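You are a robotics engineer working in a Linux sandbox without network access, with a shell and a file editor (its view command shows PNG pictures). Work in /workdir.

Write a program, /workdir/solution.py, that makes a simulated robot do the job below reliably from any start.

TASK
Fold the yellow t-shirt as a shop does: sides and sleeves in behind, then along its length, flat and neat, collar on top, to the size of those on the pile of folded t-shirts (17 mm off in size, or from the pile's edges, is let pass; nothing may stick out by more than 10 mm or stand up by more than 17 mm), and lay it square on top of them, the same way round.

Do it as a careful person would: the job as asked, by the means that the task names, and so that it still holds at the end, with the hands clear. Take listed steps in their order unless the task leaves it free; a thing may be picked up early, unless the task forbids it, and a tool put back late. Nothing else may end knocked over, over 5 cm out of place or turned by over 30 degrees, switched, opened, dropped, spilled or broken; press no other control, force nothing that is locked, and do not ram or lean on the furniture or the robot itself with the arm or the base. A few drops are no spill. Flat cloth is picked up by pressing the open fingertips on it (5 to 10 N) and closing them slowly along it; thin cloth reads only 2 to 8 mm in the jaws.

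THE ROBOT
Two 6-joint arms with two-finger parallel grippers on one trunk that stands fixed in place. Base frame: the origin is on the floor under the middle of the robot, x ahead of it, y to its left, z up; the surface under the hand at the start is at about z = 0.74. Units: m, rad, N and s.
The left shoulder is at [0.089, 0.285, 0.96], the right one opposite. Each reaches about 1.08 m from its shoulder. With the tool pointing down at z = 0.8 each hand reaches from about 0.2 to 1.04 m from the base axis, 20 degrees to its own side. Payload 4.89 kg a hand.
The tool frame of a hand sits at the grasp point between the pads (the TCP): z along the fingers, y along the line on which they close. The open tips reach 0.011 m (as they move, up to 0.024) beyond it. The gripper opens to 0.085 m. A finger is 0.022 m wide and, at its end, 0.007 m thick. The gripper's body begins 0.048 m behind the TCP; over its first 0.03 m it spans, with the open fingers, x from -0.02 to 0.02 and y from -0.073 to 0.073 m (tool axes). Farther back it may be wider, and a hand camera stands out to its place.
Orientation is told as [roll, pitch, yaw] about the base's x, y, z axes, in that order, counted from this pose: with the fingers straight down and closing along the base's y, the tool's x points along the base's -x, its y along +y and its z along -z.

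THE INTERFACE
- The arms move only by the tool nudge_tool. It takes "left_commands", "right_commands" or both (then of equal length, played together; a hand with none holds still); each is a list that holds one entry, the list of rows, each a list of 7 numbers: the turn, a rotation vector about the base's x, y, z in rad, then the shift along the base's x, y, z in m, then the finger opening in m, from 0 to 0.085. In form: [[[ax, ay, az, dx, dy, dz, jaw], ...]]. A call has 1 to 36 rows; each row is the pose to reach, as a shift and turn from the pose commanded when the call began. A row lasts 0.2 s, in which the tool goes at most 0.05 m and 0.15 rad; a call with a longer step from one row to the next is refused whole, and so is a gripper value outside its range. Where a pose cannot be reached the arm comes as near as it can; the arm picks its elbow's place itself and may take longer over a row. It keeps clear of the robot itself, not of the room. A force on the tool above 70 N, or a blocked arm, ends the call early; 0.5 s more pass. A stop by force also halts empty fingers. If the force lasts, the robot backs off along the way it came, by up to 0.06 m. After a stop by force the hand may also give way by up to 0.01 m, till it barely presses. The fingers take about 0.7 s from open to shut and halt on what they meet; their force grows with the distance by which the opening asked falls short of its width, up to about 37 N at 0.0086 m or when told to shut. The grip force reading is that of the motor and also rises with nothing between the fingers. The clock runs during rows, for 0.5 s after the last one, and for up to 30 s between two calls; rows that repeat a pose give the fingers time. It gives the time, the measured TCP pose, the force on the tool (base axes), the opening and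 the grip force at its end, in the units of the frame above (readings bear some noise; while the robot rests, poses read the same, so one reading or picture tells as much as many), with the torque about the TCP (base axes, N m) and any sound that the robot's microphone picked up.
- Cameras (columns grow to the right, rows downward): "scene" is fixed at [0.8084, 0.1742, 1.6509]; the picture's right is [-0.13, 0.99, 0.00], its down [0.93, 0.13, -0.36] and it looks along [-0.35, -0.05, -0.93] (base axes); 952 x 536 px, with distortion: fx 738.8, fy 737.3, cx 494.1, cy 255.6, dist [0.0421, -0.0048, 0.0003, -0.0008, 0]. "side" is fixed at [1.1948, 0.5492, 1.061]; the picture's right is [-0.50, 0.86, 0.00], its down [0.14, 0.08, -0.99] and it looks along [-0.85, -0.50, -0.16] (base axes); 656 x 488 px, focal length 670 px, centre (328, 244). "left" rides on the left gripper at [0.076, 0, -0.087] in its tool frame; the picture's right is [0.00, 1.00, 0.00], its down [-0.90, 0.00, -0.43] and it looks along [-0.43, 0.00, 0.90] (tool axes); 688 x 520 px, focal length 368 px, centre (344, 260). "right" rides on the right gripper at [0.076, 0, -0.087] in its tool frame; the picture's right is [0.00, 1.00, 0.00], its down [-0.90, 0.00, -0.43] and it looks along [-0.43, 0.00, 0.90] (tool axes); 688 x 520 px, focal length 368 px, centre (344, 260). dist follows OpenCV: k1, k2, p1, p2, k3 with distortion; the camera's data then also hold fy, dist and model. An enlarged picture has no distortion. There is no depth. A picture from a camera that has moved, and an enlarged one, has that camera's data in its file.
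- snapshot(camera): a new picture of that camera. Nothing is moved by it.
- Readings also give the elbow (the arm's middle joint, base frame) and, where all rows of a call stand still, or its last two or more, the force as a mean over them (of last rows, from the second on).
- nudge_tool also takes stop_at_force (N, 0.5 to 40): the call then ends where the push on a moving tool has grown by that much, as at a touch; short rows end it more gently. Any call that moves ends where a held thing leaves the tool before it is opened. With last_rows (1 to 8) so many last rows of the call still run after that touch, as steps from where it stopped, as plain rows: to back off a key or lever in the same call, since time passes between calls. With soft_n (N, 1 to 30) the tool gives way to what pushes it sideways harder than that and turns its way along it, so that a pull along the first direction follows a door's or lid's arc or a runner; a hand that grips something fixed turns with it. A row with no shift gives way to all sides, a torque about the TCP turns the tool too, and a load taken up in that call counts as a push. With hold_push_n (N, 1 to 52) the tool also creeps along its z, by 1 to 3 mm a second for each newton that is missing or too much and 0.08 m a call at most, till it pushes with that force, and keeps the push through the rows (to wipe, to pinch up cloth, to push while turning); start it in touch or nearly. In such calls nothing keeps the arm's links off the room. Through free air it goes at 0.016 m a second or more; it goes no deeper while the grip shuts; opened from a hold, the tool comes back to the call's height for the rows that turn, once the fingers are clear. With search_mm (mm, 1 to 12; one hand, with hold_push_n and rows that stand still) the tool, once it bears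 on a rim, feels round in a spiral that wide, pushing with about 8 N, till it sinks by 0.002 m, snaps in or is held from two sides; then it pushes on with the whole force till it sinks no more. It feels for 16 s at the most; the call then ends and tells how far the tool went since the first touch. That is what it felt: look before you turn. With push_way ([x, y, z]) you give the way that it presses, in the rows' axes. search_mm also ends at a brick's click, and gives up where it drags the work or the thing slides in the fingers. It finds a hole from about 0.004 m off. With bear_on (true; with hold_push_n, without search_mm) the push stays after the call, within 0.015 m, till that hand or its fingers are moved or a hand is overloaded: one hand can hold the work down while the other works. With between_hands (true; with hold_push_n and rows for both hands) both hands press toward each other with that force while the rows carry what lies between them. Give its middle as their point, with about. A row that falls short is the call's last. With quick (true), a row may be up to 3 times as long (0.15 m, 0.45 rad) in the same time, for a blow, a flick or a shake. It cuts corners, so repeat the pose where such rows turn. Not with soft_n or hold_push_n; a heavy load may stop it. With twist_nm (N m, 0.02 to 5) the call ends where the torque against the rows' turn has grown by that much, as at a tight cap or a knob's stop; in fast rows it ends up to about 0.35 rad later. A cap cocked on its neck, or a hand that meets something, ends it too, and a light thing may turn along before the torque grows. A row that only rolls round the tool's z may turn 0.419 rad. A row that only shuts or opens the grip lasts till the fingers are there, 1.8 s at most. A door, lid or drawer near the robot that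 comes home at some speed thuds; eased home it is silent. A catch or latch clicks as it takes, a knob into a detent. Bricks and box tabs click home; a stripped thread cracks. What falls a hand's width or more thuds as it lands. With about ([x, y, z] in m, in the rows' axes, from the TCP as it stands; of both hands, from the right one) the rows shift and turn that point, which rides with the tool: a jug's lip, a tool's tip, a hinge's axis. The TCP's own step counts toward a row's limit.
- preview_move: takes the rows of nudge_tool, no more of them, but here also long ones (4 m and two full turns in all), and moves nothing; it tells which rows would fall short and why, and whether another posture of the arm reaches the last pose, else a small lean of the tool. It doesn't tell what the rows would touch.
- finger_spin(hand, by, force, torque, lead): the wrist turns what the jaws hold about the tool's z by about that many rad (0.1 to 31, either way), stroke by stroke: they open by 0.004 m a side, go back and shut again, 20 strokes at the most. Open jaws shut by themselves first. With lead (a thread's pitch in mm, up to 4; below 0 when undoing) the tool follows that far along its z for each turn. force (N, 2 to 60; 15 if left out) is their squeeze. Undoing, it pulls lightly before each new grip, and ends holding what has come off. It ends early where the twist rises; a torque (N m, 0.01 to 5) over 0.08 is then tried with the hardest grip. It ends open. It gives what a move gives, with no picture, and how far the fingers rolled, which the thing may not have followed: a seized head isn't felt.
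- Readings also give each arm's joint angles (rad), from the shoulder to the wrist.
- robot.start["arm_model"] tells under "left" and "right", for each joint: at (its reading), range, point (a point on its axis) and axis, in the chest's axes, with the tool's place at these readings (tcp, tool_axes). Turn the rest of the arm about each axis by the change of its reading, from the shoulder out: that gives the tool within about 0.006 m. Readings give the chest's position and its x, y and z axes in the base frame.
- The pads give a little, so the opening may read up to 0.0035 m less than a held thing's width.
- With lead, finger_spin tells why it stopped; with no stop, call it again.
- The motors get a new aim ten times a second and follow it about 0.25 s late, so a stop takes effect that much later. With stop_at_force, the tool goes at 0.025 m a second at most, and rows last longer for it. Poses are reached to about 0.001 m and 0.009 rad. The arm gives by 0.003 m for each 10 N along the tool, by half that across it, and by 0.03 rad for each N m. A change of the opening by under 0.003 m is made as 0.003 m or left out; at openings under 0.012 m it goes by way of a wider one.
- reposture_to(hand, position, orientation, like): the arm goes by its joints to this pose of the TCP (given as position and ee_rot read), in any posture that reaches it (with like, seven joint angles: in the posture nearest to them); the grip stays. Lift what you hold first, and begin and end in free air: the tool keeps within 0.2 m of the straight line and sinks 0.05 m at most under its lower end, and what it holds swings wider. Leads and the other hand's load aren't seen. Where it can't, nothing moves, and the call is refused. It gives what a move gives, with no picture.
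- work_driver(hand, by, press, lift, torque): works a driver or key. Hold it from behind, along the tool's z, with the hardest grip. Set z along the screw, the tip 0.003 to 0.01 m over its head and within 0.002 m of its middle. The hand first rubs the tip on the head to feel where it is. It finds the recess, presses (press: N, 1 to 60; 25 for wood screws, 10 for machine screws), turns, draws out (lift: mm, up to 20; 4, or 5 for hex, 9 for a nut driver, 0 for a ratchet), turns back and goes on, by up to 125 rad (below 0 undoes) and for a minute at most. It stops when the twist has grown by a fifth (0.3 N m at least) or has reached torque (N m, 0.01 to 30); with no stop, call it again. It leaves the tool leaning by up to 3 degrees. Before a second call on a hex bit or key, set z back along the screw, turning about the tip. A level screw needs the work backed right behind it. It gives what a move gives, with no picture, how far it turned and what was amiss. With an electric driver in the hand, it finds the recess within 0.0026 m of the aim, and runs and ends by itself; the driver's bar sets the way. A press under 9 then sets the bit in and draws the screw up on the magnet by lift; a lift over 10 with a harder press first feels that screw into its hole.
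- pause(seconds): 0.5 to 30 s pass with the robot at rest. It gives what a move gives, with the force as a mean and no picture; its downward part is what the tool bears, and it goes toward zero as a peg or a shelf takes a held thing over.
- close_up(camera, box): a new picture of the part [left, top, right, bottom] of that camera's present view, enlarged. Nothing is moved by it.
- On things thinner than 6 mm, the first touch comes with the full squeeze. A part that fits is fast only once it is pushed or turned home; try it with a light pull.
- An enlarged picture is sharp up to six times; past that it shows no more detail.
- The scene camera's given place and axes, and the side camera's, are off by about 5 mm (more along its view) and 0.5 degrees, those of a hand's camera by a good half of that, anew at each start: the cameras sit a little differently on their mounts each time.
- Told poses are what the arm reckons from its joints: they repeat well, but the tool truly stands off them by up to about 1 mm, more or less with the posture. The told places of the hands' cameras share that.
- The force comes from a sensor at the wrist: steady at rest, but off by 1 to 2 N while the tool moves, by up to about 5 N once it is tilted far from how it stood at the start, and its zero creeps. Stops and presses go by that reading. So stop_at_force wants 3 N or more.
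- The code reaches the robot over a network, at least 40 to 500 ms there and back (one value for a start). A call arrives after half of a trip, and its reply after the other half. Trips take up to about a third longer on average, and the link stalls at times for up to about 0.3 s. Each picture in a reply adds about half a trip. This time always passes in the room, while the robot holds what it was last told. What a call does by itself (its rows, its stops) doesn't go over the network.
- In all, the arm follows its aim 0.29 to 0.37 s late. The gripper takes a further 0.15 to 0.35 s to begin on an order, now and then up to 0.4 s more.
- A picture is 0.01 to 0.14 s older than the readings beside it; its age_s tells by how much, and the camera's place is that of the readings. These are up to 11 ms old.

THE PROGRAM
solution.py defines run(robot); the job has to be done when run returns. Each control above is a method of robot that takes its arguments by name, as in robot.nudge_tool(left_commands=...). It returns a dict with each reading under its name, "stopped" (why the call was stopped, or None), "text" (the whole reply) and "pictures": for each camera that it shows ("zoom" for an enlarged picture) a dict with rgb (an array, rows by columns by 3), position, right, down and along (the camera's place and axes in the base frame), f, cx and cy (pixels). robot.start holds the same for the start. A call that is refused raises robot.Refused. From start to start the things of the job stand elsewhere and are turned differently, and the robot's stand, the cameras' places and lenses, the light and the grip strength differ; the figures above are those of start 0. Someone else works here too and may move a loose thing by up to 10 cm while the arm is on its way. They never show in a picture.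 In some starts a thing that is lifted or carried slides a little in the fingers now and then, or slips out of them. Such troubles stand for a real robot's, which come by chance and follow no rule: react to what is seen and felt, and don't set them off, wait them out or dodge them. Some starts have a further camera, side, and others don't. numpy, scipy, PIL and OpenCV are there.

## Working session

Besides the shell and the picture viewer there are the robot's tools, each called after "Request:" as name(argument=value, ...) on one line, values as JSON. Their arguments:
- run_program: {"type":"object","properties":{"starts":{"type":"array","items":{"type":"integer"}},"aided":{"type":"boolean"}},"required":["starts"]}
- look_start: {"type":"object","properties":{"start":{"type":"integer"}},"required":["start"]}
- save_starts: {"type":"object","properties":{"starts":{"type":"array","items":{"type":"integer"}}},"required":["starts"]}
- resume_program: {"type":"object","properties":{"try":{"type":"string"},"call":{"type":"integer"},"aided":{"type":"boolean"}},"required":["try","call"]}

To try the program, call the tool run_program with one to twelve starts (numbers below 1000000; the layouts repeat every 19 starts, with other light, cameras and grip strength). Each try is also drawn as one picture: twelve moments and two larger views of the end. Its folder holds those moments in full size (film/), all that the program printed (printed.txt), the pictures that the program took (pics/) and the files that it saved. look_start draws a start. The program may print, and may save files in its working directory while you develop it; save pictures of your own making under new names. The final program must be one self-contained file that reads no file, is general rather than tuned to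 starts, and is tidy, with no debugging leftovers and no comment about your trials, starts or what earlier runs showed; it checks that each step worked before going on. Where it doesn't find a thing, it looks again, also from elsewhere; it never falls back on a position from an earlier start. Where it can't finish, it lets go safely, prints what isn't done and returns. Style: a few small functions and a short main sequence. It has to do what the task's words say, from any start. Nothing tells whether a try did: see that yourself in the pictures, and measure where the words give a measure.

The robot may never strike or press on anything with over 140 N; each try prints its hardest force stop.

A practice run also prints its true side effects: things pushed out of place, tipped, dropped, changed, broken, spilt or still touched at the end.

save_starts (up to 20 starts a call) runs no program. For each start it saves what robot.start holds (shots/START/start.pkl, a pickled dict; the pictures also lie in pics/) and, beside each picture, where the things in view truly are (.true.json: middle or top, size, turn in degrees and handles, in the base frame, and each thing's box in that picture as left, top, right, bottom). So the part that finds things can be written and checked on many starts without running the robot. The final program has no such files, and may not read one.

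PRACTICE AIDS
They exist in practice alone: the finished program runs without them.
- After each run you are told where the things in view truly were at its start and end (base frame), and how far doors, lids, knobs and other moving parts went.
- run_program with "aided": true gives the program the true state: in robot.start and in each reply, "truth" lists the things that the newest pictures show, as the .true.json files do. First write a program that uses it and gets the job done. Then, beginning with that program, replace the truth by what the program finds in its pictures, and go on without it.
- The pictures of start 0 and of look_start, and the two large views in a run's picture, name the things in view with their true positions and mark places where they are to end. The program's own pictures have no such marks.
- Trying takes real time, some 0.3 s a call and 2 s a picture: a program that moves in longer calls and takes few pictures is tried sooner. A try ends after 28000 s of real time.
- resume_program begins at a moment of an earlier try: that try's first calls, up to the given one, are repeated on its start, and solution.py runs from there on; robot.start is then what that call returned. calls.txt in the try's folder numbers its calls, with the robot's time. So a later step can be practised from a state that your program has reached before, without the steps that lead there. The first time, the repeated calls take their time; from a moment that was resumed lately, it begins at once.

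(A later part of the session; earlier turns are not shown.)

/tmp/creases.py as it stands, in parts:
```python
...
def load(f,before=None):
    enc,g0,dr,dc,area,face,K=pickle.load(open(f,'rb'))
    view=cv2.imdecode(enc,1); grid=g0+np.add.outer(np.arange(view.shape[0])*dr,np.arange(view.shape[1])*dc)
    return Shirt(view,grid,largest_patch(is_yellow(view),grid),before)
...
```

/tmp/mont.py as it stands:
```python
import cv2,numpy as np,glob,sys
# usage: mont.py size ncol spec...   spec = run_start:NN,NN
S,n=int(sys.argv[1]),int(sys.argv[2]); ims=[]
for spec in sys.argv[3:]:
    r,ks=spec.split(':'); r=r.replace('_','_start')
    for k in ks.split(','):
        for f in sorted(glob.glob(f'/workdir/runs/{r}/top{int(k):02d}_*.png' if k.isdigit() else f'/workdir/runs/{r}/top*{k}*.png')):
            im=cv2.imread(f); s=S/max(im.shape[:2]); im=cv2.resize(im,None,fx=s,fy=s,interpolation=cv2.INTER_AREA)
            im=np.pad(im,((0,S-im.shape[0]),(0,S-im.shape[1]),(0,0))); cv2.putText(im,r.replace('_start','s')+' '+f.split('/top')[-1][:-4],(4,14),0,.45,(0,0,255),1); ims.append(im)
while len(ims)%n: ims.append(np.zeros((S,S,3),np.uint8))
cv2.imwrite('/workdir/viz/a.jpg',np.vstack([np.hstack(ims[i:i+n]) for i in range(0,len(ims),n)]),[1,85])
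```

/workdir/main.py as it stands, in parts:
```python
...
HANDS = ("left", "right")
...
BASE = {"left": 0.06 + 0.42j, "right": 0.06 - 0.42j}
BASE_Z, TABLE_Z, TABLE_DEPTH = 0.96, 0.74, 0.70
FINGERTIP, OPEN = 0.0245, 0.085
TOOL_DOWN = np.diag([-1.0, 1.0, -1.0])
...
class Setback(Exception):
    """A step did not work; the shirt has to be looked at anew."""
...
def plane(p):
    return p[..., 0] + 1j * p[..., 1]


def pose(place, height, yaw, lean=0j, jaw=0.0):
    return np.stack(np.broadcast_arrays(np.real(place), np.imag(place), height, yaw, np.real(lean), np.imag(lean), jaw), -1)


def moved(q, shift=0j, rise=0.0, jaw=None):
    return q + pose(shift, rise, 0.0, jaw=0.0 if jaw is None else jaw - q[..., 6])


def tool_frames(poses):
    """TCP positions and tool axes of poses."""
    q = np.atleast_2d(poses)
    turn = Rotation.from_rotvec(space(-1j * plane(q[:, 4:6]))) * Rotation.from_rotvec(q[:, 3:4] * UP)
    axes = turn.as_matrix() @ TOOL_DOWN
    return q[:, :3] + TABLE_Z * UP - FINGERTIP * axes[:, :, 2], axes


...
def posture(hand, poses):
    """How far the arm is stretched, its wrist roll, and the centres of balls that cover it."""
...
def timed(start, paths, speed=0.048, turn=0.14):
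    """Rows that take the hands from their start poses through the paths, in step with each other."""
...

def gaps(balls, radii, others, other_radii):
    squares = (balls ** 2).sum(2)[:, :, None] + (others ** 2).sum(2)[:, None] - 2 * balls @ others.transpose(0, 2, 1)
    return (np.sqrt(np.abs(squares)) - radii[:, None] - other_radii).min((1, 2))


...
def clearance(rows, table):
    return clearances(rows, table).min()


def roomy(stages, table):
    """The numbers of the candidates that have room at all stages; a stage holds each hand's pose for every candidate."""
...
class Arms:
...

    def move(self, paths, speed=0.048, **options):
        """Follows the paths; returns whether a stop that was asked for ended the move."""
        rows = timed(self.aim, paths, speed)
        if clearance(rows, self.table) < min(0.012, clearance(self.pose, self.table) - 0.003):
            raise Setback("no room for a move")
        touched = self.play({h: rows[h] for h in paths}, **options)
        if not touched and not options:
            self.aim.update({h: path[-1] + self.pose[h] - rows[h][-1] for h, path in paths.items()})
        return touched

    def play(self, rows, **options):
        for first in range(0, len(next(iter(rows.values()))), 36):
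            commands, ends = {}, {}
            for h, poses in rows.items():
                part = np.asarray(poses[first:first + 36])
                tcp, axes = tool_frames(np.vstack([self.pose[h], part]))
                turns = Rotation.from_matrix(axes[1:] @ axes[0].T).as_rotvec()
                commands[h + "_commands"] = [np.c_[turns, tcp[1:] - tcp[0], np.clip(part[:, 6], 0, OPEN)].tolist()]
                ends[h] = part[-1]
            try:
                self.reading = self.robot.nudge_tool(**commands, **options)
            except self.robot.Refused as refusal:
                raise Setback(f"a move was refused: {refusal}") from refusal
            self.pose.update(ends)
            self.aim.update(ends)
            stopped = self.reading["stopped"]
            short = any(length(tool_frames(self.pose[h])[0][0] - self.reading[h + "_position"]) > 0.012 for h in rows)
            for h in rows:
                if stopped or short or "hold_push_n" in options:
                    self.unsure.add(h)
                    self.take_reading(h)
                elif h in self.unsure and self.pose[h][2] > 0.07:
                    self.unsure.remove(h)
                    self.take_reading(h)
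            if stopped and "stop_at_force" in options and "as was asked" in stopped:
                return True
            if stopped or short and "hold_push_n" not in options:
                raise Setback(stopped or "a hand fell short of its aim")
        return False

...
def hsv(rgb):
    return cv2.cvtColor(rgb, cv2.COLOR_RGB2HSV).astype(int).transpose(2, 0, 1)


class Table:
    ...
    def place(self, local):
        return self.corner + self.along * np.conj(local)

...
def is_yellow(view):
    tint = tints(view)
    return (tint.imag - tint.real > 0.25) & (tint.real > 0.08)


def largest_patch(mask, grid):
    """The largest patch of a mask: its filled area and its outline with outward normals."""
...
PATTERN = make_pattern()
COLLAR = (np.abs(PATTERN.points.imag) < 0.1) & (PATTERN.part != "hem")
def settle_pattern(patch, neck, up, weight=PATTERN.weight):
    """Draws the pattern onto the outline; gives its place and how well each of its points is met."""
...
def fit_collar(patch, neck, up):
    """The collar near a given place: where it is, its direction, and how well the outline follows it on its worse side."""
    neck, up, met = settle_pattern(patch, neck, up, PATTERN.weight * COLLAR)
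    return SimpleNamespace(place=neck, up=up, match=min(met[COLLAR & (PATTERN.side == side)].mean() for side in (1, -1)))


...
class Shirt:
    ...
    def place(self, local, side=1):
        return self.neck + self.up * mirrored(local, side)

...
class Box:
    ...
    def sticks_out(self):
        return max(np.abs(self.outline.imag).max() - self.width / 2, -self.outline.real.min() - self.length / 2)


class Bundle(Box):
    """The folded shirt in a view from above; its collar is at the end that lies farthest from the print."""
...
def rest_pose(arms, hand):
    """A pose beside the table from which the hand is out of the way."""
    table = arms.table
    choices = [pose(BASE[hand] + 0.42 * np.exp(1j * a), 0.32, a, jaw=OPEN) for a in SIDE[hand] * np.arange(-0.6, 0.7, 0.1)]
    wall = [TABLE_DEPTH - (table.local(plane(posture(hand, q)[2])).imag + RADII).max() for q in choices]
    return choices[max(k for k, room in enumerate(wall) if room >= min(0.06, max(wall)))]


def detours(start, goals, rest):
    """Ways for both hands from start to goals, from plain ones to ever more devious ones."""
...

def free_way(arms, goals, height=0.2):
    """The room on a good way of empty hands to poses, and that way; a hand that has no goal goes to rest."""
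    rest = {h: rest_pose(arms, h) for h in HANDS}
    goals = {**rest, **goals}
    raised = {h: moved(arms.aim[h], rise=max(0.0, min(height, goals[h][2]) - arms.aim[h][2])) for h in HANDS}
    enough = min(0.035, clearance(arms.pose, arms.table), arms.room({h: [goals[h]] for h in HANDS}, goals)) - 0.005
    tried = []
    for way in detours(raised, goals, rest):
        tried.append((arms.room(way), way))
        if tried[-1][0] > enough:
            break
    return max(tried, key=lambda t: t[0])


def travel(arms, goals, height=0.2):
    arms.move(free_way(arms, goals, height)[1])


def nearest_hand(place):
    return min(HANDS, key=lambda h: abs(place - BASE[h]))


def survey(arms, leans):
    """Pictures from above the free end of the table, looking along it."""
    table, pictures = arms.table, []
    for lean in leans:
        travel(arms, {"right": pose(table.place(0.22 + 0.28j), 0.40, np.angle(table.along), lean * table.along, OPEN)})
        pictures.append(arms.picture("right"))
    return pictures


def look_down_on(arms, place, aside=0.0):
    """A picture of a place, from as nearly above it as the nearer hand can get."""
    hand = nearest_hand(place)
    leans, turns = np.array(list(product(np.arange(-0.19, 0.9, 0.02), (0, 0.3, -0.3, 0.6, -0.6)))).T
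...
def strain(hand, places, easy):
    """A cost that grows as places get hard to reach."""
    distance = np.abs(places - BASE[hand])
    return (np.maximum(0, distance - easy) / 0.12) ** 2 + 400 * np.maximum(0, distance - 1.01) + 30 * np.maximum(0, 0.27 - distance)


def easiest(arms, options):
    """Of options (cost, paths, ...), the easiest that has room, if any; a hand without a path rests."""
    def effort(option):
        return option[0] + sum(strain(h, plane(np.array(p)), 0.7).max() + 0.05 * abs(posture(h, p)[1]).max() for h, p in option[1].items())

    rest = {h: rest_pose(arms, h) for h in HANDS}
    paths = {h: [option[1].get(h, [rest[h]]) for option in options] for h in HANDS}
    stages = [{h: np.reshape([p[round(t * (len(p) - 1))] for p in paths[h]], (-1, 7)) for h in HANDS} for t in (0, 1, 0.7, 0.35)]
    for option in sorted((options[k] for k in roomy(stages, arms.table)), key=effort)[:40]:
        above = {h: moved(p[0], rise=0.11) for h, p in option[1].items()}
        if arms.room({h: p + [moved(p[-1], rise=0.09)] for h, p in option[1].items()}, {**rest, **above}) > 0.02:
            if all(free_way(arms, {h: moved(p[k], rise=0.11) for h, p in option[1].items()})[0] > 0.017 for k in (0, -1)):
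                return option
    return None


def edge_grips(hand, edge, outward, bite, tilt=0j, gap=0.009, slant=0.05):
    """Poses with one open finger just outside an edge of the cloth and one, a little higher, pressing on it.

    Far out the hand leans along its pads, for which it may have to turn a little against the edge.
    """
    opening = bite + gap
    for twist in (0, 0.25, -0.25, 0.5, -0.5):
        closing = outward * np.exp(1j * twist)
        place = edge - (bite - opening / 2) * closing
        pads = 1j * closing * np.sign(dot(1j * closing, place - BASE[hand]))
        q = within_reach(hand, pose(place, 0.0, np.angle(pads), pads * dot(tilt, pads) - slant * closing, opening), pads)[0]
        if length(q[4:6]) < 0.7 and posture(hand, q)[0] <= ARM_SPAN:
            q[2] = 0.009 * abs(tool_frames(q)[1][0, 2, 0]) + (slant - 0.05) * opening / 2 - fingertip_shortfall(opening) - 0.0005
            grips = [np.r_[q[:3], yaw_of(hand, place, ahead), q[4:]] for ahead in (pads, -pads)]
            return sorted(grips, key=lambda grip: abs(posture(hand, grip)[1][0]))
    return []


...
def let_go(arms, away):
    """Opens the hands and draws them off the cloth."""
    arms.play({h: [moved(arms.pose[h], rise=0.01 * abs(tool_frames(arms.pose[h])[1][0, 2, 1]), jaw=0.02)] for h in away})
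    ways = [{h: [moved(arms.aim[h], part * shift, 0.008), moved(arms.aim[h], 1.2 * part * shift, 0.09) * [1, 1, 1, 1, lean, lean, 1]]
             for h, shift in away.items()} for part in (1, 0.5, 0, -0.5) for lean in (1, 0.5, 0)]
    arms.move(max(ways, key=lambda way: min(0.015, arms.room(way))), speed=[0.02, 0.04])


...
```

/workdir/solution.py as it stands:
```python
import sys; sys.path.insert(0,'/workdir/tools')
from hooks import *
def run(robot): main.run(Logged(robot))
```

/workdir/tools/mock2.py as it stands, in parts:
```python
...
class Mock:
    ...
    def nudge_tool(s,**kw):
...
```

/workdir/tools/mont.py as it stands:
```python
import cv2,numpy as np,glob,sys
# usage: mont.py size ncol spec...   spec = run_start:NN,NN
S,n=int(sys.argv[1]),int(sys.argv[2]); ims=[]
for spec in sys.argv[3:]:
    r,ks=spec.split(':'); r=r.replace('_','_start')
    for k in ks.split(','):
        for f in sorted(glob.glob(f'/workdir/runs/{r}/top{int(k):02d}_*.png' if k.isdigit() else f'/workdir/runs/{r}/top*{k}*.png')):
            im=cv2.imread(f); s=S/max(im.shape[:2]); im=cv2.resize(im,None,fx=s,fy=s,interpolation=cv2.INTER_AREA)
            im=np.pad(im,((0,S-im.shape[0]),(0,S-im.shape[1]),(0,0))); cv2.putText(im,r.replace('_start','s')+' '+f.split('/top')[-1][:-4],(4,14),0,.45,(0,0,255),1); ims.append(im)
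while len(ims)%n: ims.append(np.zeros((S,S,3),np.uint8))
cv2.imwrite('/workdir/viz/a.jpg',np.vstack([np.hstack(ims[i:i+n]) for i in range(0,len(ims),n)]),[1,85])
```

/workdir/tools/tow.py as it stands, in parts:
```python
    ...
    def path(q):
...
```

```bash
cd /workdir; grep -rlh "in reach" runs/*/log.txt runs/*/printed.txt 2>/dev/null | head -3; grep -rh "in reach\|fall short" runs/028*/log.txt runs/028*/printed.txt 2>/dev/null | sed 's/[0-9.-]\+/N/g' | cut -c1-420 | sort | uniq -c | sort -rn | head -8; sed -n '76,81p;96,101p;293,300p' runs/045_start65/log.txt | cut -c1-260; tail -c 1500 runs/045_start65/calls.txt
```

```text
runs/002_start0/printed.txt
   PINCH {'left': ((0.078+0.114j), 'lean 0.27'), 'right': ((0.119+0.405j), 'lean 0.25')}
[48 t=126.9 w=928] travel<pinch<lay_out | l [0.3569, -0.369, 0.8743] F[0.0, -0.2, 0.3] j0.0364 | r [0.4006, -0.6726, 0.8737] F[2.4, -0.7, -0.2] j0.0367 
[49 t=128.7 w=934] pinch<lay_out<spread | l [0.3568, -0.369, 0.7668] F[0.6, -0.1, 3.6] j0.0367 | r [0.4002, -0.6723, 0.7657] F[1.9, 0.9, 5.5] j0.0367 
[50 t=131.2 w=947] pinch<lay_out<spread | l [0.3741, -0.3757, 0.7683] F[-1.1, 0.0, 5.0] j0.0035 | r [0.4139, -0.6602, 0.7674] F[1.6, -1.5, 7.8] j0.0024 
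[51 t=134.2 w=961] lay_out<spread<make_bundle | l [0.323, -0.3663, 1.1335] F[-0.1, -1.4, -0.8] j0.0035 | r [0.3248, -0.6588, 1.1352] F[2.1, -0.8, -1.5] j0.0024 
   PRINT Setback: a hand fell short of its aim
   PINCH {'left': ((0.126+0.057j), 'lean 0.05'), 'right': ((0.157+0.469j), 'lean 0.05')}
[61 t=157.2 w=1008] travel<pinch<lay_out | l [0.403, -0.3177, 0.873] F[0.3, 0.5, -0.4] j0.0343 | r [0.436, -0.7319, 0.8726] F[1.1, 0.0, -0.9] j0.0343 
[62 t=158.9 w=1015] pinch<lay_out<spread | l [0.4035, -0.3182, 0.767] F[0.5, 0.1, 8.7] j0.0347 | r [0.4362, -0.7319, 0.767] F[-1.0, 1.6, 12.5] j0.0347 
[63 t=161.4 w=1037] pinch<lay_out<spread | l [0.4107, -0.334, 0.7687] F[-1.3, 2.3, 10.8] j0.0028 | r [0.4323, -0.7167, 0.7689] F[1.4, -1.7, 14.1] j0.0018 
[64 t=164.2 w=1053] lay_out<spread<make_bundle | l [0.3574, -0.369, 1.1213] F[0.2, -0.2, -0.4] j0.0028 | r [0.3901, -0.7527, 1.1319] F[0.8, 2.1, -0.6] j0.0018 
   PRINT Setback: a hand fell short of its aim
[187 t=463.6 w=2318] pinch<fold<fold_or_move | l [0.7661, -0.3251, 0.7696] F[-0.2, -2.7, 6.4] j0.0049 | r [0.7803, -0.4764, 0.7683] F[4.3, -1.3, 7.2] j0.0032 
[188 t=467.7 w=2361] fold<fold_or_move<fold_length | l [0.3698, -0.3551, 0.7903] F[0.1, -1.9, 0.7] j0.0046 | r [0.375, -0.507, 0.7853] F[0.7, -2.4, -0.4] j0.0028 
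[189 t=469.3 w=2371] let_go<fold<fold_or_move | l [0.3699, -0.355, 0.7929] F[-0.5, -1.7, -0.1] j0.0203 | r [0.3749, -0.5067, 0.79] F[1.0, -3.3, -1.4] j0.0196 
[190 t=470.8 w=2380] let_go<fold<fold_or_move | l [0.3277, -0.3582, 0.8831] F[-0.5, -2.0, -1.2] j0.0203 | r [0.3327, -0.5103, 0.8794] F[1.2, -3.2, -0.1] j0.0196 
[191 t=471.8 w=2384] travel<survey<see_yellow | l [0.328, -0.3584, 0.913] F[-0.8, -1.3, -0.8] j0.0203 | r [0.3333, -0.5099, 0.9213] F[0.1, -2.7, -0.4] j0.0196 
   PRINT Setback: a hand fell short of its aim
[192 t=473.4 w=2385] travel<survey<find_pile | l [0.3332, -0.3568, 0.9178] F[12.9, 0.7, -11.2] j0.0823 | r [0.3329, -0.5099, 0.9308] F[1.6, -3.0, -0.9] j0.0847 
   PRINT Setback: a hand fell short of its aim
ge_tool
362 893.1 s nudge_tool
363 898.9 s nudge_tool
364 899.0 s snapshot
365 900.6 s nudge_tool
366 900.8 s snapshot
367 903.0 s nudge_tool
368 903.2 s snapshot
369 904.8 s nudge_tool
370 905.0 s snapshot
371 912.7 s nudge_tool
372 914.5 s nudge_tool
373 916.5 s nudge_tool
374 919.9 s nudge_tool
375 921.2 s nudge_tool
376 924.4 s nudge_tool
377 925.9 s nudge_tool
378 933.8 s nudge_tool
379 933.9 s snapshot
380 935.5 s nudge_tool
381 935.6 s snapshot
382 943.0 s nudge_tool
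383 944.8 s nudge_tool
384 946.7 s nudge_tool
385 949.6 s nudge_tool
386 950.7 s nudge_tool
387 954.1 s nudge_tool
388 955.7 s nudge_tool
389 957.3 s nudge_tool
390 964.1 s nudge_tool
391 964.3 s snapshot
392 965.9 s nudge_tool
393 966.1 s snapshot
394 973.3 s nudge_tool
395 975.1 s nudge_tool
396 977.0 s nudge_tool
397 980.1 s nudge_tool
398 981.1 s nudge_tool
399 984.4 s nudge_tool
400 985.9 s nudge_tool
401 987.6 s nudge_tool
402 994.6 s nudge_tool
403 994.8 s snapshot
404 996.4 s nudge_tool
405 996.5 s snapshot
406 1004.7 s nudge_tool
407 1006.4 s nudge_tool
408 1008.4 s nudge_tool
409 1013.2 s nudge_tool
410 1015.6 s nudge_tool
411 1019.1 s nudge_tool
412 1020.7 s nudge_tool
413 1022.3 s nudge_tool
414 1027.9 s nudge_tool
415 1028.0 s snapshot
416 1029.9 s nudge_tool
417 1030.0 s snapshot
418 1037.4 s nudge_tool
419 1039.1 s nudge_tool
420 1041.7 s nudge_tool
421 1045.1 s nudge_tool
422 1046.3 s nudge_tool
423 1050.3 s nudge_tool
424 1052.8 s nudge_tool
425 1054.3 s nudge_tool
426 1061.4 s nudge_tool
```

```bash
cd /workdir; grep -h -i "reach\|short" runs/002_start0/printed.txt | cut -c1-600 | head -8; ls runs/028_start*/ | head -20; grep -rl "preview" runs/*/calls.txt | head -20
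```

```text
preview 1.0096442699432373 {'stopped': None, 'text': 'every row is in reach', 'every row is in reach': '', 'truth': [{'name': 'yellow t-shirt', 'centre': [0.686, 0.063, 0.766], 'corners': [[0.622, 0.161, 0.745], [0.588, 0.041, 0.771], [0.706, -0.071, 0.747], [0.782, 0.126, 0.748]], 'top_z': 0.813, 'own_corners': [[0.696, 0.046, 0.741], [0.706, 0.113, 0.741], [0.712, 0.154, 0.745], [0.691, -0.036, 0.741]], 'lies_open': 0.24, 'neck': [0.759, 0.152, 0.741]}, {'name': 'folded blue t-shirt', 'centre': [0.931, 0.26, 0.771], 'size': [0.189, 0.229, 0.021], 'yaw': -137.0, 'tilt': 0, 'foot_top_z': [0.76
runs/028_start27/:
calls.txt
film
film.png
log.txt
pics
prev.pkl
printed.txt
solution.py

runs/028_start46/:
calls.txt
film
film.png
log.txt
pics
prev.pkl
printed.txt
solution.py

runs/002_start0/calls.txt
runs/028_start27/calls.txt
runs/028_start46/calls.txt
runs/028_start8/calls.txt
```

```bash
cd /workdir; cat runs/028_start8/solution.py | head -60; python3 - <<'E'
import pickle,re,collections
d=pickle.load(open('/workdir/runs/028_start8/prev.pkl','rb'))
print(type(d),len(d))
c=collections.Counter()
for x in d:
    t=[y for y in (x if isinstance(x,(list,tuple)) else x.values()) if isinstance(y,str)]
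    c[re.sub(r'[0-9.]+','N',' / '.join(t))[:330]]+=1
for k,v in c.most_common(10): print(v,k)
E
```

```text
import sys; sys.path.insert(0,'/workdir/tools')
from hooks import *
import pickle
def run(robot):
    st=start_no(); rng=np.random.default_rng(st)
    raw=robot; robot=Logged(robot)
    arms = Arms(robot, Table([robot.start["pictures"][camera] for camera in ("scene", *HANDS)]))
    say(json.dumps(truth('yellow'))); say(json.dumps([t for n,t in S.truth.items() if 'yellow' not in n][:3]))
    out=[]
    for k in range(3):
        y=(-.15,-.4,.1)[k]
        travel(arms,{'left':pose(.5+(y+.2)*1j,.25,-.5,jaw=.02),'right':pose(.55+(y-.2)*1j,.25,0,jaw=.02)})
        for i in range(60):
            goal={}
            for h in HANDS:
                q=arms.aim[h]; lean=rng.uniform(0,.8)*np.exp(1j*rng.normal()*1.0)
                goal[h]=pose(complex(rng.uniform(.15,.5),q[1]+rng.normal()*.12),rng.choice([.02,.02,.1,.4]),q[3]+rng.normal()*.8,lean,.02) if rng.random()<.7 else q
            rows=timed(arms.aim,{h:[goal[h]] for h in HANDS},.015,.05); cmd={}
            for h in HANDS:
                part=rows[h][:36]; rows[h]=part
                tcp,axes=tool_frames(np.vstack([arms.pose[h],part])); turns=Rotation.from_matrix(axes[1:]@axes[0].T).as_rotvec()
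                cmd[h+'_commands']=[np.c_[turns,tcp[1:]-tcp[0],part[:,6]].tolist()]
            try: r=raw.preview_move(**cmd); out.append((rows,r['text']))
            except raw.Refused as e: out.append((rows,'REFUSED '+str(e)))
    pickle.dump(out,open('prev.pkl','wb'))
<class 'list'> 180
115 every row is in reach
2 right hand would fall short: row N, N, N, N, N, N, N, N (row N: the arm would meet the robot's body; short by N m and N rad; no clear posture reaches the last pose from here; it does with the tool turned by [-N, N, -N] rad about the base axes)
2 right hand would fall short: row N, N, N, N, N, N, N, N, N, N, N, N, N (row N: the arm would meet the robot's body; short by N m and N rad; no clear posture reaches the last pose from here)
2 left hand would fall short: row N, N, N, N, N, N (row N: the arm would meet the robot's body; short by N m and N rad; another posture of the arm reaches the last pose)
2 left hand would fall short: row N, N, N, N, N, N, N, N, N (row N: the arm would meet the other arm; short by N m and N rad; no clear posture reaches the last pose from here)
2 right hand would fall short: row N, N, N (row N: joint N at its end (N is at the shoulder); short by N m and N rad; another posture of the arm reaches the last pose)
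2 left hand would fall short: row N, N (row N: the arm would meet the other arm; short by N m and N rad; no clear posture reaches the last pose from here; it does with the tool turned by [-N, N, -N] rad about the base axes)
right hand would fall short: row N (row N: the arm would meet the other arm; short by N m and N rad; another
2 right hand would fall short: row N, N, N, N, N, N, N, N (row N: the arm would meet the robot's body; short by N m and N rad; no clear posture reaches the last pose from here; it does with the tool turned by [-N, N, N] rad about the base axes)
2 right hand would fall short: row N, N, N (row N: the arm would meet the robot's body; short by N m and N rad; no clear posture reaches the last pose from here; it does with the tool turned by [-N, -N, -N] rad about the base axes)
2 right hand would fall short: row N (row N: the arm would meet the robot's body; short by N m and N rad; no clear posture reaches the last pose from here)
```

```bash
cd /workdir; cat > /tmp/collar.py <<'E'
import sys,glob; sys.path[:0]=['/workdir']
import numpy as np,cv2
from main import *
for d in sorted(glob.glob('/workdir/runs/04[45]_start*')):
    out=[]
    for f in sorted(glob.glob(d+'/top*_bundle.png')+glob.glob(d+'/top*_onpile.png')):
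        im=cv2.imread(f)[...,::-1].copy(); im=cv2.resize(im,(320,320),interpolation=cv2.INTER_AREA)
        g=np.add.outer(np.arange(.16,-.16,-.001)[:320],1j*np.arange(.16,-.16,-.001)[:320])
        m=cv2.morphologyEx(is_yellow(im).astype(np.uint8),cv2.MORPH_CLOSE,np.ones((3,3)))
        p=largest_patch(m,g); b=Bundle(im,g,p); c=fit_collar(p,b.place(b.length/2),b.up)
        neck,up,met=settle_pattern(p,b.place(b.length/2),b.up,PATTERN.weight*COLLAR)
        loc=(c.place-b.centre)/b.up
        out.append('%s m%.2f n%.2f off%.0f,%.0f a%.0f'%(f[-10:-8],c.match,met[PATTERN.part=='neck'].mean(),1000*(loc.real-b.length/2),1000*loc.imag,np.degrees(np.angle(c.up/b.up))))
    print(d[-11:],' | '.join(out[:2]+out[-1:]))
E
python3 /tmp/collar.py; grep -c "PLACE" runs/04[45]_start*/log.txt; python3 tools/mont.py 330 4 044_1:bundle 044_7:bundle 044_10:bundle 044_12:bundle 045_57:bundle 045_60:bundle 045_61:bundle 045_62:bundle
```

```text
/044_start1 bu m0.64 n0.85 off3,-3 a-1 | on m0.49 n0.87 off1,-3 a3 | on m0.50 n0.91 off0,2 a-6
044_start10 bu m0.59 n0.83 off-3,0 a3 | on m0.70 n0.88 off1,-6 a-1 | on m0.63 n0.87 off-3,-8 a-3
044_start12 bu m0.50 n0.94 off1,0 a-5 | on m0.61 n0.87 off6,1 a1 | on m0.47 n0.95 off-1,2 a1
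/044_start2 bu m0.53 n0.94 off-2,-3 a4 | bu m0.53 n0.94 off-2,-3 a4
/044_start7 bu m0.67 n0.90 off-4,-5 a7 | on m0.37 n0.76 off5,-7 a-0 | on m0.48 n0.86 off5,-4 a-1
/044_start9 
045_start57 bu m0.62 n0.90 off1,4 a-1 | on m0.49 n0.89 off-3,1 a6 | on m0.53 n0.86 off-8,3 a4
045_start60 bu m0.47 n0.83 off-2,-4 a-10 | on m0.45 n0.84 off-1,-2 a-7 | on m0.45 n0.87 off-5,-3 a-9
045_start61 bu m0.54 n0.90 off3,-5 a-4 | on m0.58 n0.90 off5,-11 a-5 | on m0.50 n0.90 off3,-5 a-7
045_start62 bu m0.48 n0.88 off-24,-17 a-29 | on m0.58 n0.83 off8,1 a2 | on m0.59 n0.83 off7,3 a3
045_start65 
045_start66 
runs/044_start1/log.txt:0
runs/044_start10/log.txt:0
runs/044_start12/log.txt:0
runs/044_start2/log.txt:0
runs/044_start7/log.txt:0
runs/044_start9/log.txt:0
runs/045_start57/log.txt:0
runs/045_start60/log.txt:0
runs/045_start61/log.txt:0
runs/045_start62/log.txt:4
runs/045_start65/log.txt:2
runs/045_start66/log.txt:0
```

View /workdir/viz/a.jpg

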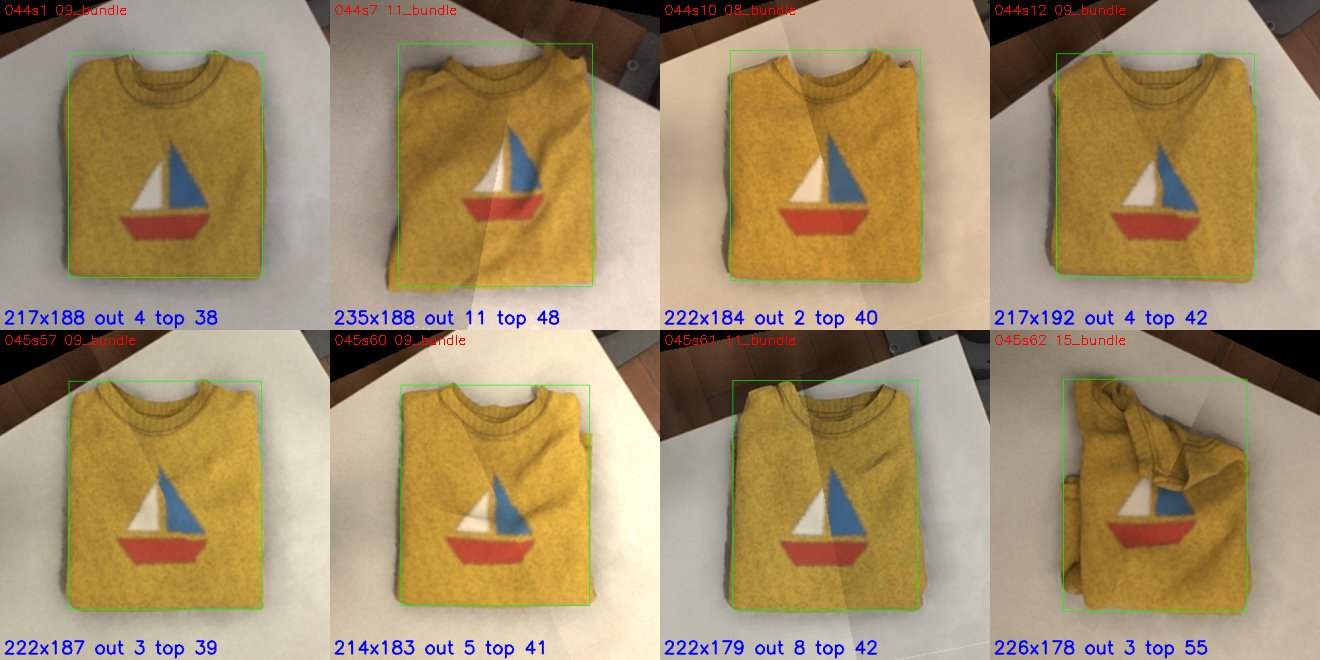

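```bash
cd /workdir; cat > /tmp/collar.py <<'E'
import sys,glob; sys.path[:0]=['/workdir']
import numpy as np,cv2
from main import *
for d in sorted(glob.glob('/workdir/runs/04[045]_start*')):
    out=[]
    for f in sorted(glob.glob(d+'/top*_bundle.png')+glob.glob(d+'/top*_onpile.png')):
        im=cv2.imread(f)[...,::-1].copy(); im=cv2.resize(im,(320,320),interpolation=cv2.INTER_AREA)
        g=np.add.outer(np.arange(.16,-.16,-.001)[:320],1j*np.arange(.16,-.16,-.001)[:320])
        m=cv2.morphologyEx(is_yellow(im).astype(np.uint8),cv2.MORPH_CLOSE,np.ones((3,3)))
        p=largest_patch(m,g); b=Bundle(im,g,p); o=b.outline
        e=[b.length/2-np.where(abs(o.imag-a)<r,o.real,-1).max() for a,r in ((.055,.03),(0,.005),(-.055,.03))]
        hue, saturation, value = hsv(im); pr= p.filled & (saturation > 70) & (value > 40) & ((hue < 7) | (hue > 85))
        out.append('%s %.0f %.0f %.0f pr%d'%(f[-10:-8],*(1000*np.array(e)),pr.sum()))
    if out: print(d[-11:],' | '.join(out[:3]+out[-1:]))
E
python3 /tmp/collar.py;  python3 tools/mont.py 330 4 045_62:onpile 044_7:onpile
```

```text
040_start12 bu 0 17 0 pr2283 | on 5 11 0 pr2278 | on 3 13 0 pr2280 | on 7 13 0 pr2267
/040_start6 bu 0 15 2 pr1823 | on 10 15 0 pr2167 | on 10 15 -0 pr2158 | on 13 16 0 pr2140
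/044_start1 bu 2 17 0 pr2291 | on 2 19 0 pr2361 | on -0 17 2 pr2381 | on 0 19 2 pr2412
044_start10 bu 5 24 0 pr2107 | on 0 20 0 pr2149 | on 0 20 0 pr2121 | on -0 24 1 pr2203
044_start12 bu 0 17 1 pr2170 | on 3 10 0 pr2196 | on 0 9 0 pr2281 | on 4 16 -0 pr2232
/044_start2 bu 7 21 0 pr2150 | bu 7 21 0 pr2150
/044_start7 bu 13 20 0 pr1842 | on 2 10 0 pr2271 | on 3 10 0 pr2341 | on 4 11 0 pr2271
045_start57 bu 0 19 0 pr2078 | on 0 22 0 pr2135 | on 0 23 1 pr2195 | on 3 27 0 pr2287
045_start60 bu 0 19 2 pr1797 | on 0 19 0 pr2122 | on 1 20 0 pr2019 | on 0 23 1 pr2155
045_start61 bu 0 17 3 pr2281 | on 0 9 5 pr2386 | on 0 8 3 pr2417 | on 0 14 3 pr2417
045_start62 bu 0 32 46 pr1661 | on 1 9 0 pr2328 | on 0 8 0 pr2381 | on 2 10 0 pr2347
```

View /workdir/viz/a.jpg

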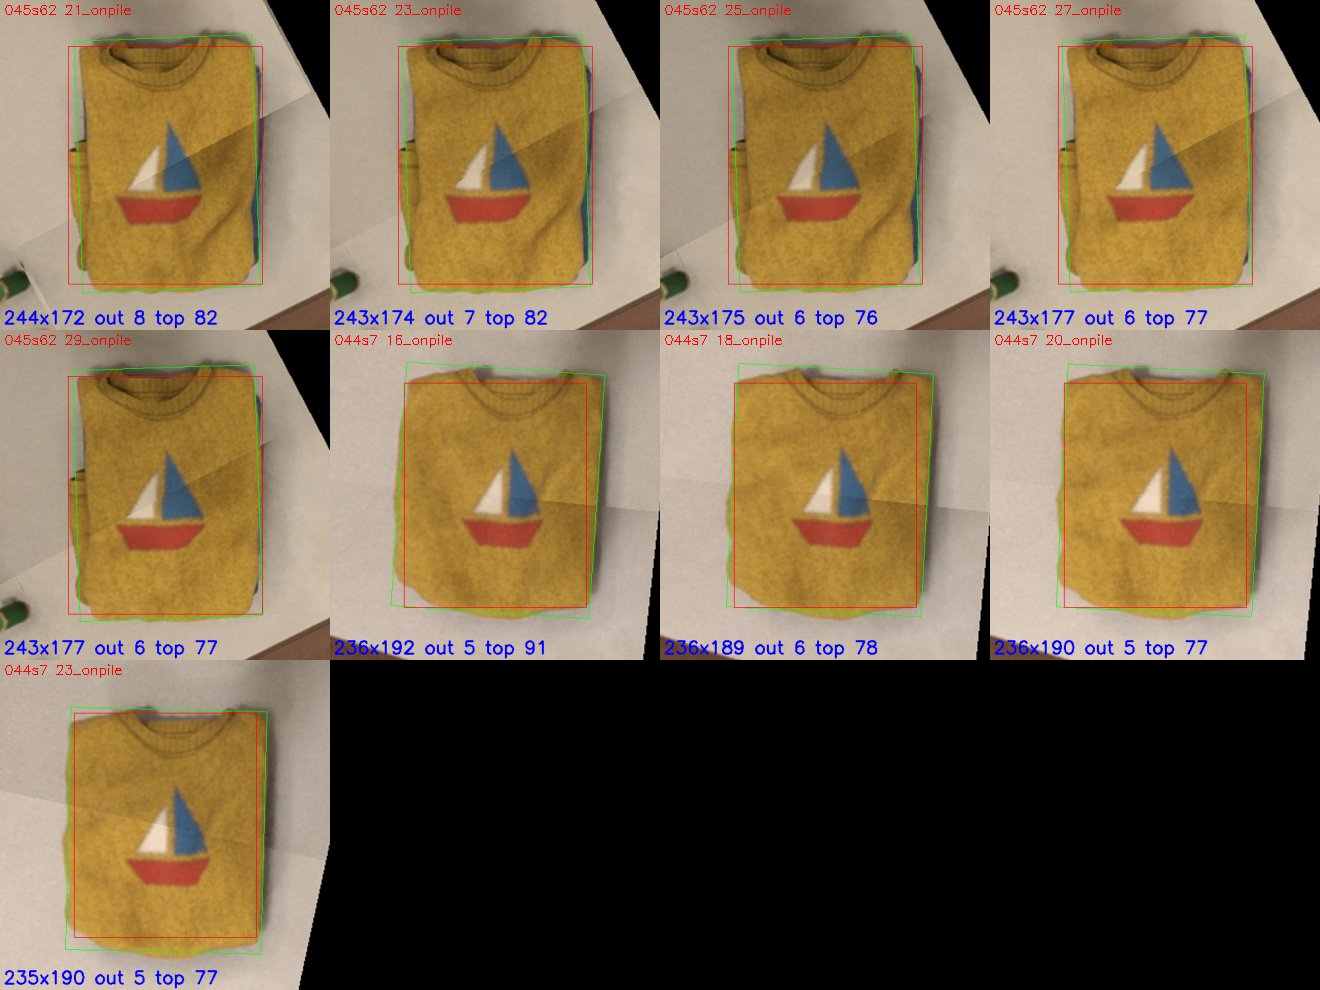

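```bash
cd /workdir; cat > /tmp/collar2.py <<'E'
import sys,glob; sys.path[:0]=['/workdir']
import numpy as np,cv2
from main import *
for d in sorted(glob.glob('/workdir/runs/04[045]_start*')):
    out=[]
    for f in sorted(glob.glob(d+'/top*_bundle.png')+glob.glob(d+'/top*_onpile.png')):
        im=cv2.imread(f)[...,::-1].copy(); im=cv2.resize(im,(320,320),interpolation=cv2.INTER_AREA)
        g=np.add.outer(np.arange(.16,-.16,-.001)[:320],1j*np.arange(.16,-.16,-.001)[:320])
        m=cv2.morphologyEx(is_yellow(im).astype(np.uint8),cv2.MORPH_CLOSE,np.ones((3,3)))
        p=largest_patch(m,g); b=Bundle(im,g,p); o=b.outline
        r=[]
        for way,half in ((1j,b.length/2),(-1j,b.length/2),(-1,b.width/2)):
            z=o/way; e=z.real[(z.real>0.03)&(abs(z.imag)<half-.025)]; r.append(z.real.max()-np.percentile(e,30))
        out.append('%s %.0f: %.0f %.0f %.0f'%(f[-10:-8],1000*b.sticks_out(),*(1000*np.array(r))))
    if out: print(d[-11:],' | '.join(out[:3]+out[-1:]))
E
python3 /tmp/collar2.py
```

```text
040_start12 bu 0: 0 0 0 | on 8: 4 3 9 | on 8: 4 3 8 | on 4: 4 3 1
/040_start6 bu 0: 0 0 0 | on 8: 3 3 8 | on 7: 3 2 7 | on 4: 3 3 5
/044_start1 bu 0: 0 0 0 | on 10: 10 2 5 | on 10: 10 1 5 | on 1: 3 0 1
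044_start10 bu 5: 5 0 0 | on 6: 6 2 4 | on 6: 6 1 4 | on 3: 4 1 5
044_start12 bu 1: 1 1 1 | on 4: 1 1 4 | on 5: 1 6 4 | on 5: 2 1 5
/044_start2 bu 1: 1 1 1 | bu 1: 1 1 1
/044_start7 bu 6: 1 1 6 | on 6: 4 1 7 | on 7: 5 1 8 | on 1: 1 1 2
045_start57 bu 1: 0 0 1 | on 4: 3 4 1 | on 4: 3 4 4 | on 3: 3 3 1
045_start60 bu 5: 3 6 2 | on 4: 1 1 4 | on 3: 4 1 3 | on 4: 4 4 3
045_start61 bu 1: 1 1 1 | on 6: 2 6 5 | on 5: 1 0 5 | on 5: 1 2 5
045_start62 bu 4: 12 2 5 | on 5: 9 4 4 | on 4: 7 5 4 | on 8: 9 5 1
```

```bash
cd /workdir; python3 - <<'E'
import re
s=open('main.py').read()
def rep(a,b,n=1):
    global s
    assert s.count(a)==n,(s.count(a),a)
    s=s.replace(a,b)
# --- arms: preview
rep('''    def move(self, paths, speed=0.048, **options):
        """Follows the paths; returns whether a stop that was asked for ended the move."""
        rows = timed(self.aim, paths, speed)
        if clearance(rows, self.table) < min(0.012, clearance(self.pose, self.table) - 0.003):''','''    def commands(self, rows):
        """Rows of poses as the robot takes them: turns and shifts from where the hands were sent last."""
        commands = {}
        for h, poses in rows.items():
            tcp, axes = tool_frames(np.vstack([self.pose[h], poses]))
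            turns = Rotation.from_matrix(axes[1:] @ axes[0].T).as_rotvec()
            commands[h + "_commands"] = [np.c_[turns, tcp[1:] - tcp[0], np.clip(poses[:, 6], 0, OPEN)].tolist()]
        return commands

    def can_follow(self, paths):
        """Whether the robot's own preview has nothing against the paths."""
        rows = timed(self.aim, paths)
        some = np.unique(np.linspace(0, len(rows["left"]) - 1, 36).round().astype(int))
        try:
            return "fall short" not in self.robot.preview_move(**self.commands({h: rows[h][some] for h in HANDS}))["text"]
        except self.robot.Refused:
            return True

    def move(self, paths, speed=0.048, **options):
        """Follows the paths; returns whether a stop that was asked for ended the move."""
        rows = timed(self.aim, paths, speed)
        if clearance(rows, self.table) < min(0.004, clearance(self.pose, self.table) - 0.003):''')
rep('''            commands, ends = {}, {}
            for h, poses in rows.items():
                part = np.asarray(poses[first:first + 36])
                tcp, axes = tool_frames(np.vstack([self.pose[h], part]))
                turns = Rotation.from_matrix(axes[1:] @ axes[0].T).as_rotvec()
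                commands[h + "_commands"] = [np.c_[turns, tcp[1:] - tcp[0], np.clip(part[:, 6], 0, OPEN)].tolist()]
                ends[h] = part[-1]
            try:
                self.reading = self.robot.nudge_tool(**commands, **options)
            except self.robot.Refused as refusal:
                raise Setback(f"a move was refused: {refusal}") from refusal
            self.pose.update(ends)
            self.aim.update(ends)
''','''            part = {h: np.asarray(poses[first:first + 36]) for h, poses in rows.items()}
            try:
                self.reading = self.robot.nudge_tool(**self.commands(part), **options)
            except self.robot.Refused as refusal:
                raise Setback(f"a move was refused: {refusal}") from refusal
            for h, poses in part.items():
                self.pose[h] = self.aim[h] = poses[-1]
''')
rep('''def gaps(balls,''','''def joined(first, then):
    """Paths of both hands, followed by further ones when both have come to their ends."""
    count = max(len(path) for path in first.values())
    return {h: [*path, *[path[-1]] * (count - len(path)), *then.get(h, [])] for h, path in first.items()}


def gaps(balls,''')
# --- travel
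rep('''pose(BASE[hand] + 0.42 * np.exp(1j * a), 0.32, a, jaw=OPEN)''','''pose(BASE[hand] + 0.42 * np.exp(1j * a), 0.32, a, jaw=AJAR)''')
rep('''FINGERTIP, OPEN = 0.0245, 0.085''','''FINGERTIP, AJAR, OPEN = 0.0245, 0.02, 0.085''')
rep('''[0, 2, 1]), jaw=0.02)]''','''[0, 2, 1]), jaw=AJAR)]''')
a=s.index('def free_way('); b=s.index('def nearest_hand(')
s=s[:a]+'''def free_way(arms, goals, height=0.2):
    """The room on a good way of empty hands to poses, and that way; a hand that has no goal goes to rest."""
    rest = {h: rest_pose(arms, h) for h in HANDS}
    goals = {**rest, **goals}
    raised = {h: moved(arms.aim[h], rise=max(0.0, min(height, goals[h][2]) - arms.aim[h][2])) for h in HANDS}
    narrow = {h: moved(goals[h], jaw=min(goals[h][6], max(AJAR, raised[h][6]))) for h in HANDS}
    enough = min(0.035, clearance(arms.pose, arms.table), arms.room({h: [goals[h]] for h in HANDS}, goals)) - 0.005
    best, doubts = (-np.inf, None), 0
    for way in detours(raised, narrow, rest):
        room = arms.room(way)
        if enough < room < 0.04 and not arms.can_follow(way):
            room, doubts = 0.005, doubts + 1
        elif room > enough:
            return room, joined(way, {h: [goals[h]] for h in HANDS})
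        best = max(best, (room, joined(way, {h: [goals[h]] for h in HANDS})), key=lambda tried: tried[0])
        if doubts > 5:
            break
    return best


def travel(arms, goals, height=0.2):
    try:
        arms.move(free_way(arms, goals, height)[1])
    except Setback:
        arms.move(free_way(arms, goals, height)[1])


def can_do(arms, paths):
    """Whether the hands can get to the paths, follow them and get away from their ends."""
    (room, way), (room_after, _) = (free_way(arms, {h: moved(p[k], rise=0.11) for h, p in paths.items()}) for k in (0, -1))
    return min(room, room_after) > 0.017 and arms.can_follow(joined(way, {h: [*p, moved(p[-1], rise=0.06)] for h, p in paths.items()}))


'''+s[b:]
# --- easiest
a=s.index('def easiest('); b=s.index('def edge_grips(')
s=s[:a]+'''def ranked(arms, options):
    """Of options (cost, paths, ...), those that seem to have room, the easiest first; a hand without a path rests."""
    rest = {h: [rest_pose(arms, h)] for h in HANDS}
    paths = [{**rest, **option[1]} for option in options]
    stages = [{h: np.reshape([p[h][round(t * (len(p[h]) - 1))] for p in paths], (-1, 7)) for h in HANDS} for t in (0, 1, 0.7, 0.35)]
    kept = roomy(stages, arms.table)
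    if not len(kept):
        return []
    effort = sum(np.max([strain(h, plane(stage[h][kept]), 0.7) + 0.05 * np.abs(posture(h, stage[h][kept])[1]) for stage in stages], 0) for h in HANDS)
    return [options[k] for k in kept[np.argsort(effort + [options[k][0] for k in kept])]]


def easiest(arms, options):
    """The easiest of the options that can be carried out, if any."""
    rest = {h: rest_pose(arms, h) for h in HANDS}
    for option in ranked(arms, options)[:40]:
        above = {h: moved(p[0], rise=0.11) for h, p in option[1].items()}
        if arms.room({h: p + [moved(p[-1], rise=0.09)] for h, p in option[1].items()}, {**rest, **above}) > 0.02 and can_do(arms, option[1]):
            return option
    return None


'''+s[b:]
rep('key=lambda way: min(0.015, arms.room(way))','key=lambda way: min(0.012, arms.room(way))')
open('main.py','w').write(s)
E
grep -n "def lay_ways" -A32 main.py | head -50
```

```text
932:def lay_ways(arms, pile, edge, hold, extra_tilt):
933-    """Safe ways for the hands to take their edges (place, outward normal) and lay the shirt out by them."""
934-    line = edge["left"][0] - edge["right"][0]
935-    plan = SimpleNamespace(across=unit(line), outwards={h: edge[h][1] for h in HANDS}, **hold)
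936-    plan.body = -sum(plan.outwards.values()) if plan.splay else None
937-    plan.tilt, near = np.clip(3 * (0.15 - abs(line) / 2), 0, 0.25) + extra_tilt, min(plan.half, abs(line) / 2)
938-    options = [dict(zip(HANDS, grips)) for grips in product(*(edge_grips(h, *edge[h], plan.bite, -SIDE[h] * plan.tilt * plan.across) for h in HANDS))]
939-    options = [grips for grips in options if clearance(grips, arms.table) > 0.02]
940-    costs, *choices = lay_choices(arms.table, pile, plan) if options else [None]
941-    for plan.grips in options:
942-        plan.end, plan.forward, plan.turned = choices
943-        lift, drag = lay_paths(plan, plan.grips, near)[0], lay_paths(plan, plan.grips, plan.half)[1]
944-        for k in roomy([{h: (lift[h] + drag[h])[k] for h in HANDS} for k in (-1, 4, 2, -2)], arms.table)[:100:11]:
945-            plan.end, plan.forward, plan.turned = (choice[k] for choice in choices)
946-            lift, drag = lay_paths(plan, plan.grips, near)
947-            if all(arms.room({h: lift[h] + path[h] for h in HANDS}, plan.grips) > 0.02 for path in (drag, lay_paths(plan, plan.grips, plan.half)[1])):
948-                yield SimpleNamespace(cost=costs[k] + 5 * extra_tilt + sum(strain(h, edge[h][0], 0.88) for h in HANDS), **vars(plan))
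949-                break
950-
951-
952-def plan_lay(arms, pile, edges, hold):
953-    """The cheapest safe way, if any, to lay the shirt out by two edges."""
954-    plans = []
955-    for extra_tilt, pair in product((0.0, 0.3), (edges, edges[::-1])):
956-        if not plans or not extra_tilt or min(plan.cost for plan in plans) > 4:
957-            plans += lay_ways(arms, pile, dict(zip(HANDS, pair)), hold, extra_tilt)
958-    return min(plans, key=lambda plan: plan.cost, default=None)
959-
960-
961-def lay_out(arms, plan):
962-    """Takes the shirt in both hands, pulls it taut and drags it out flat."""
963-    def half_apart():
964-        return abs(plane(arms.pose["left"]) - plane(arms.pose["right"])) / 2
```

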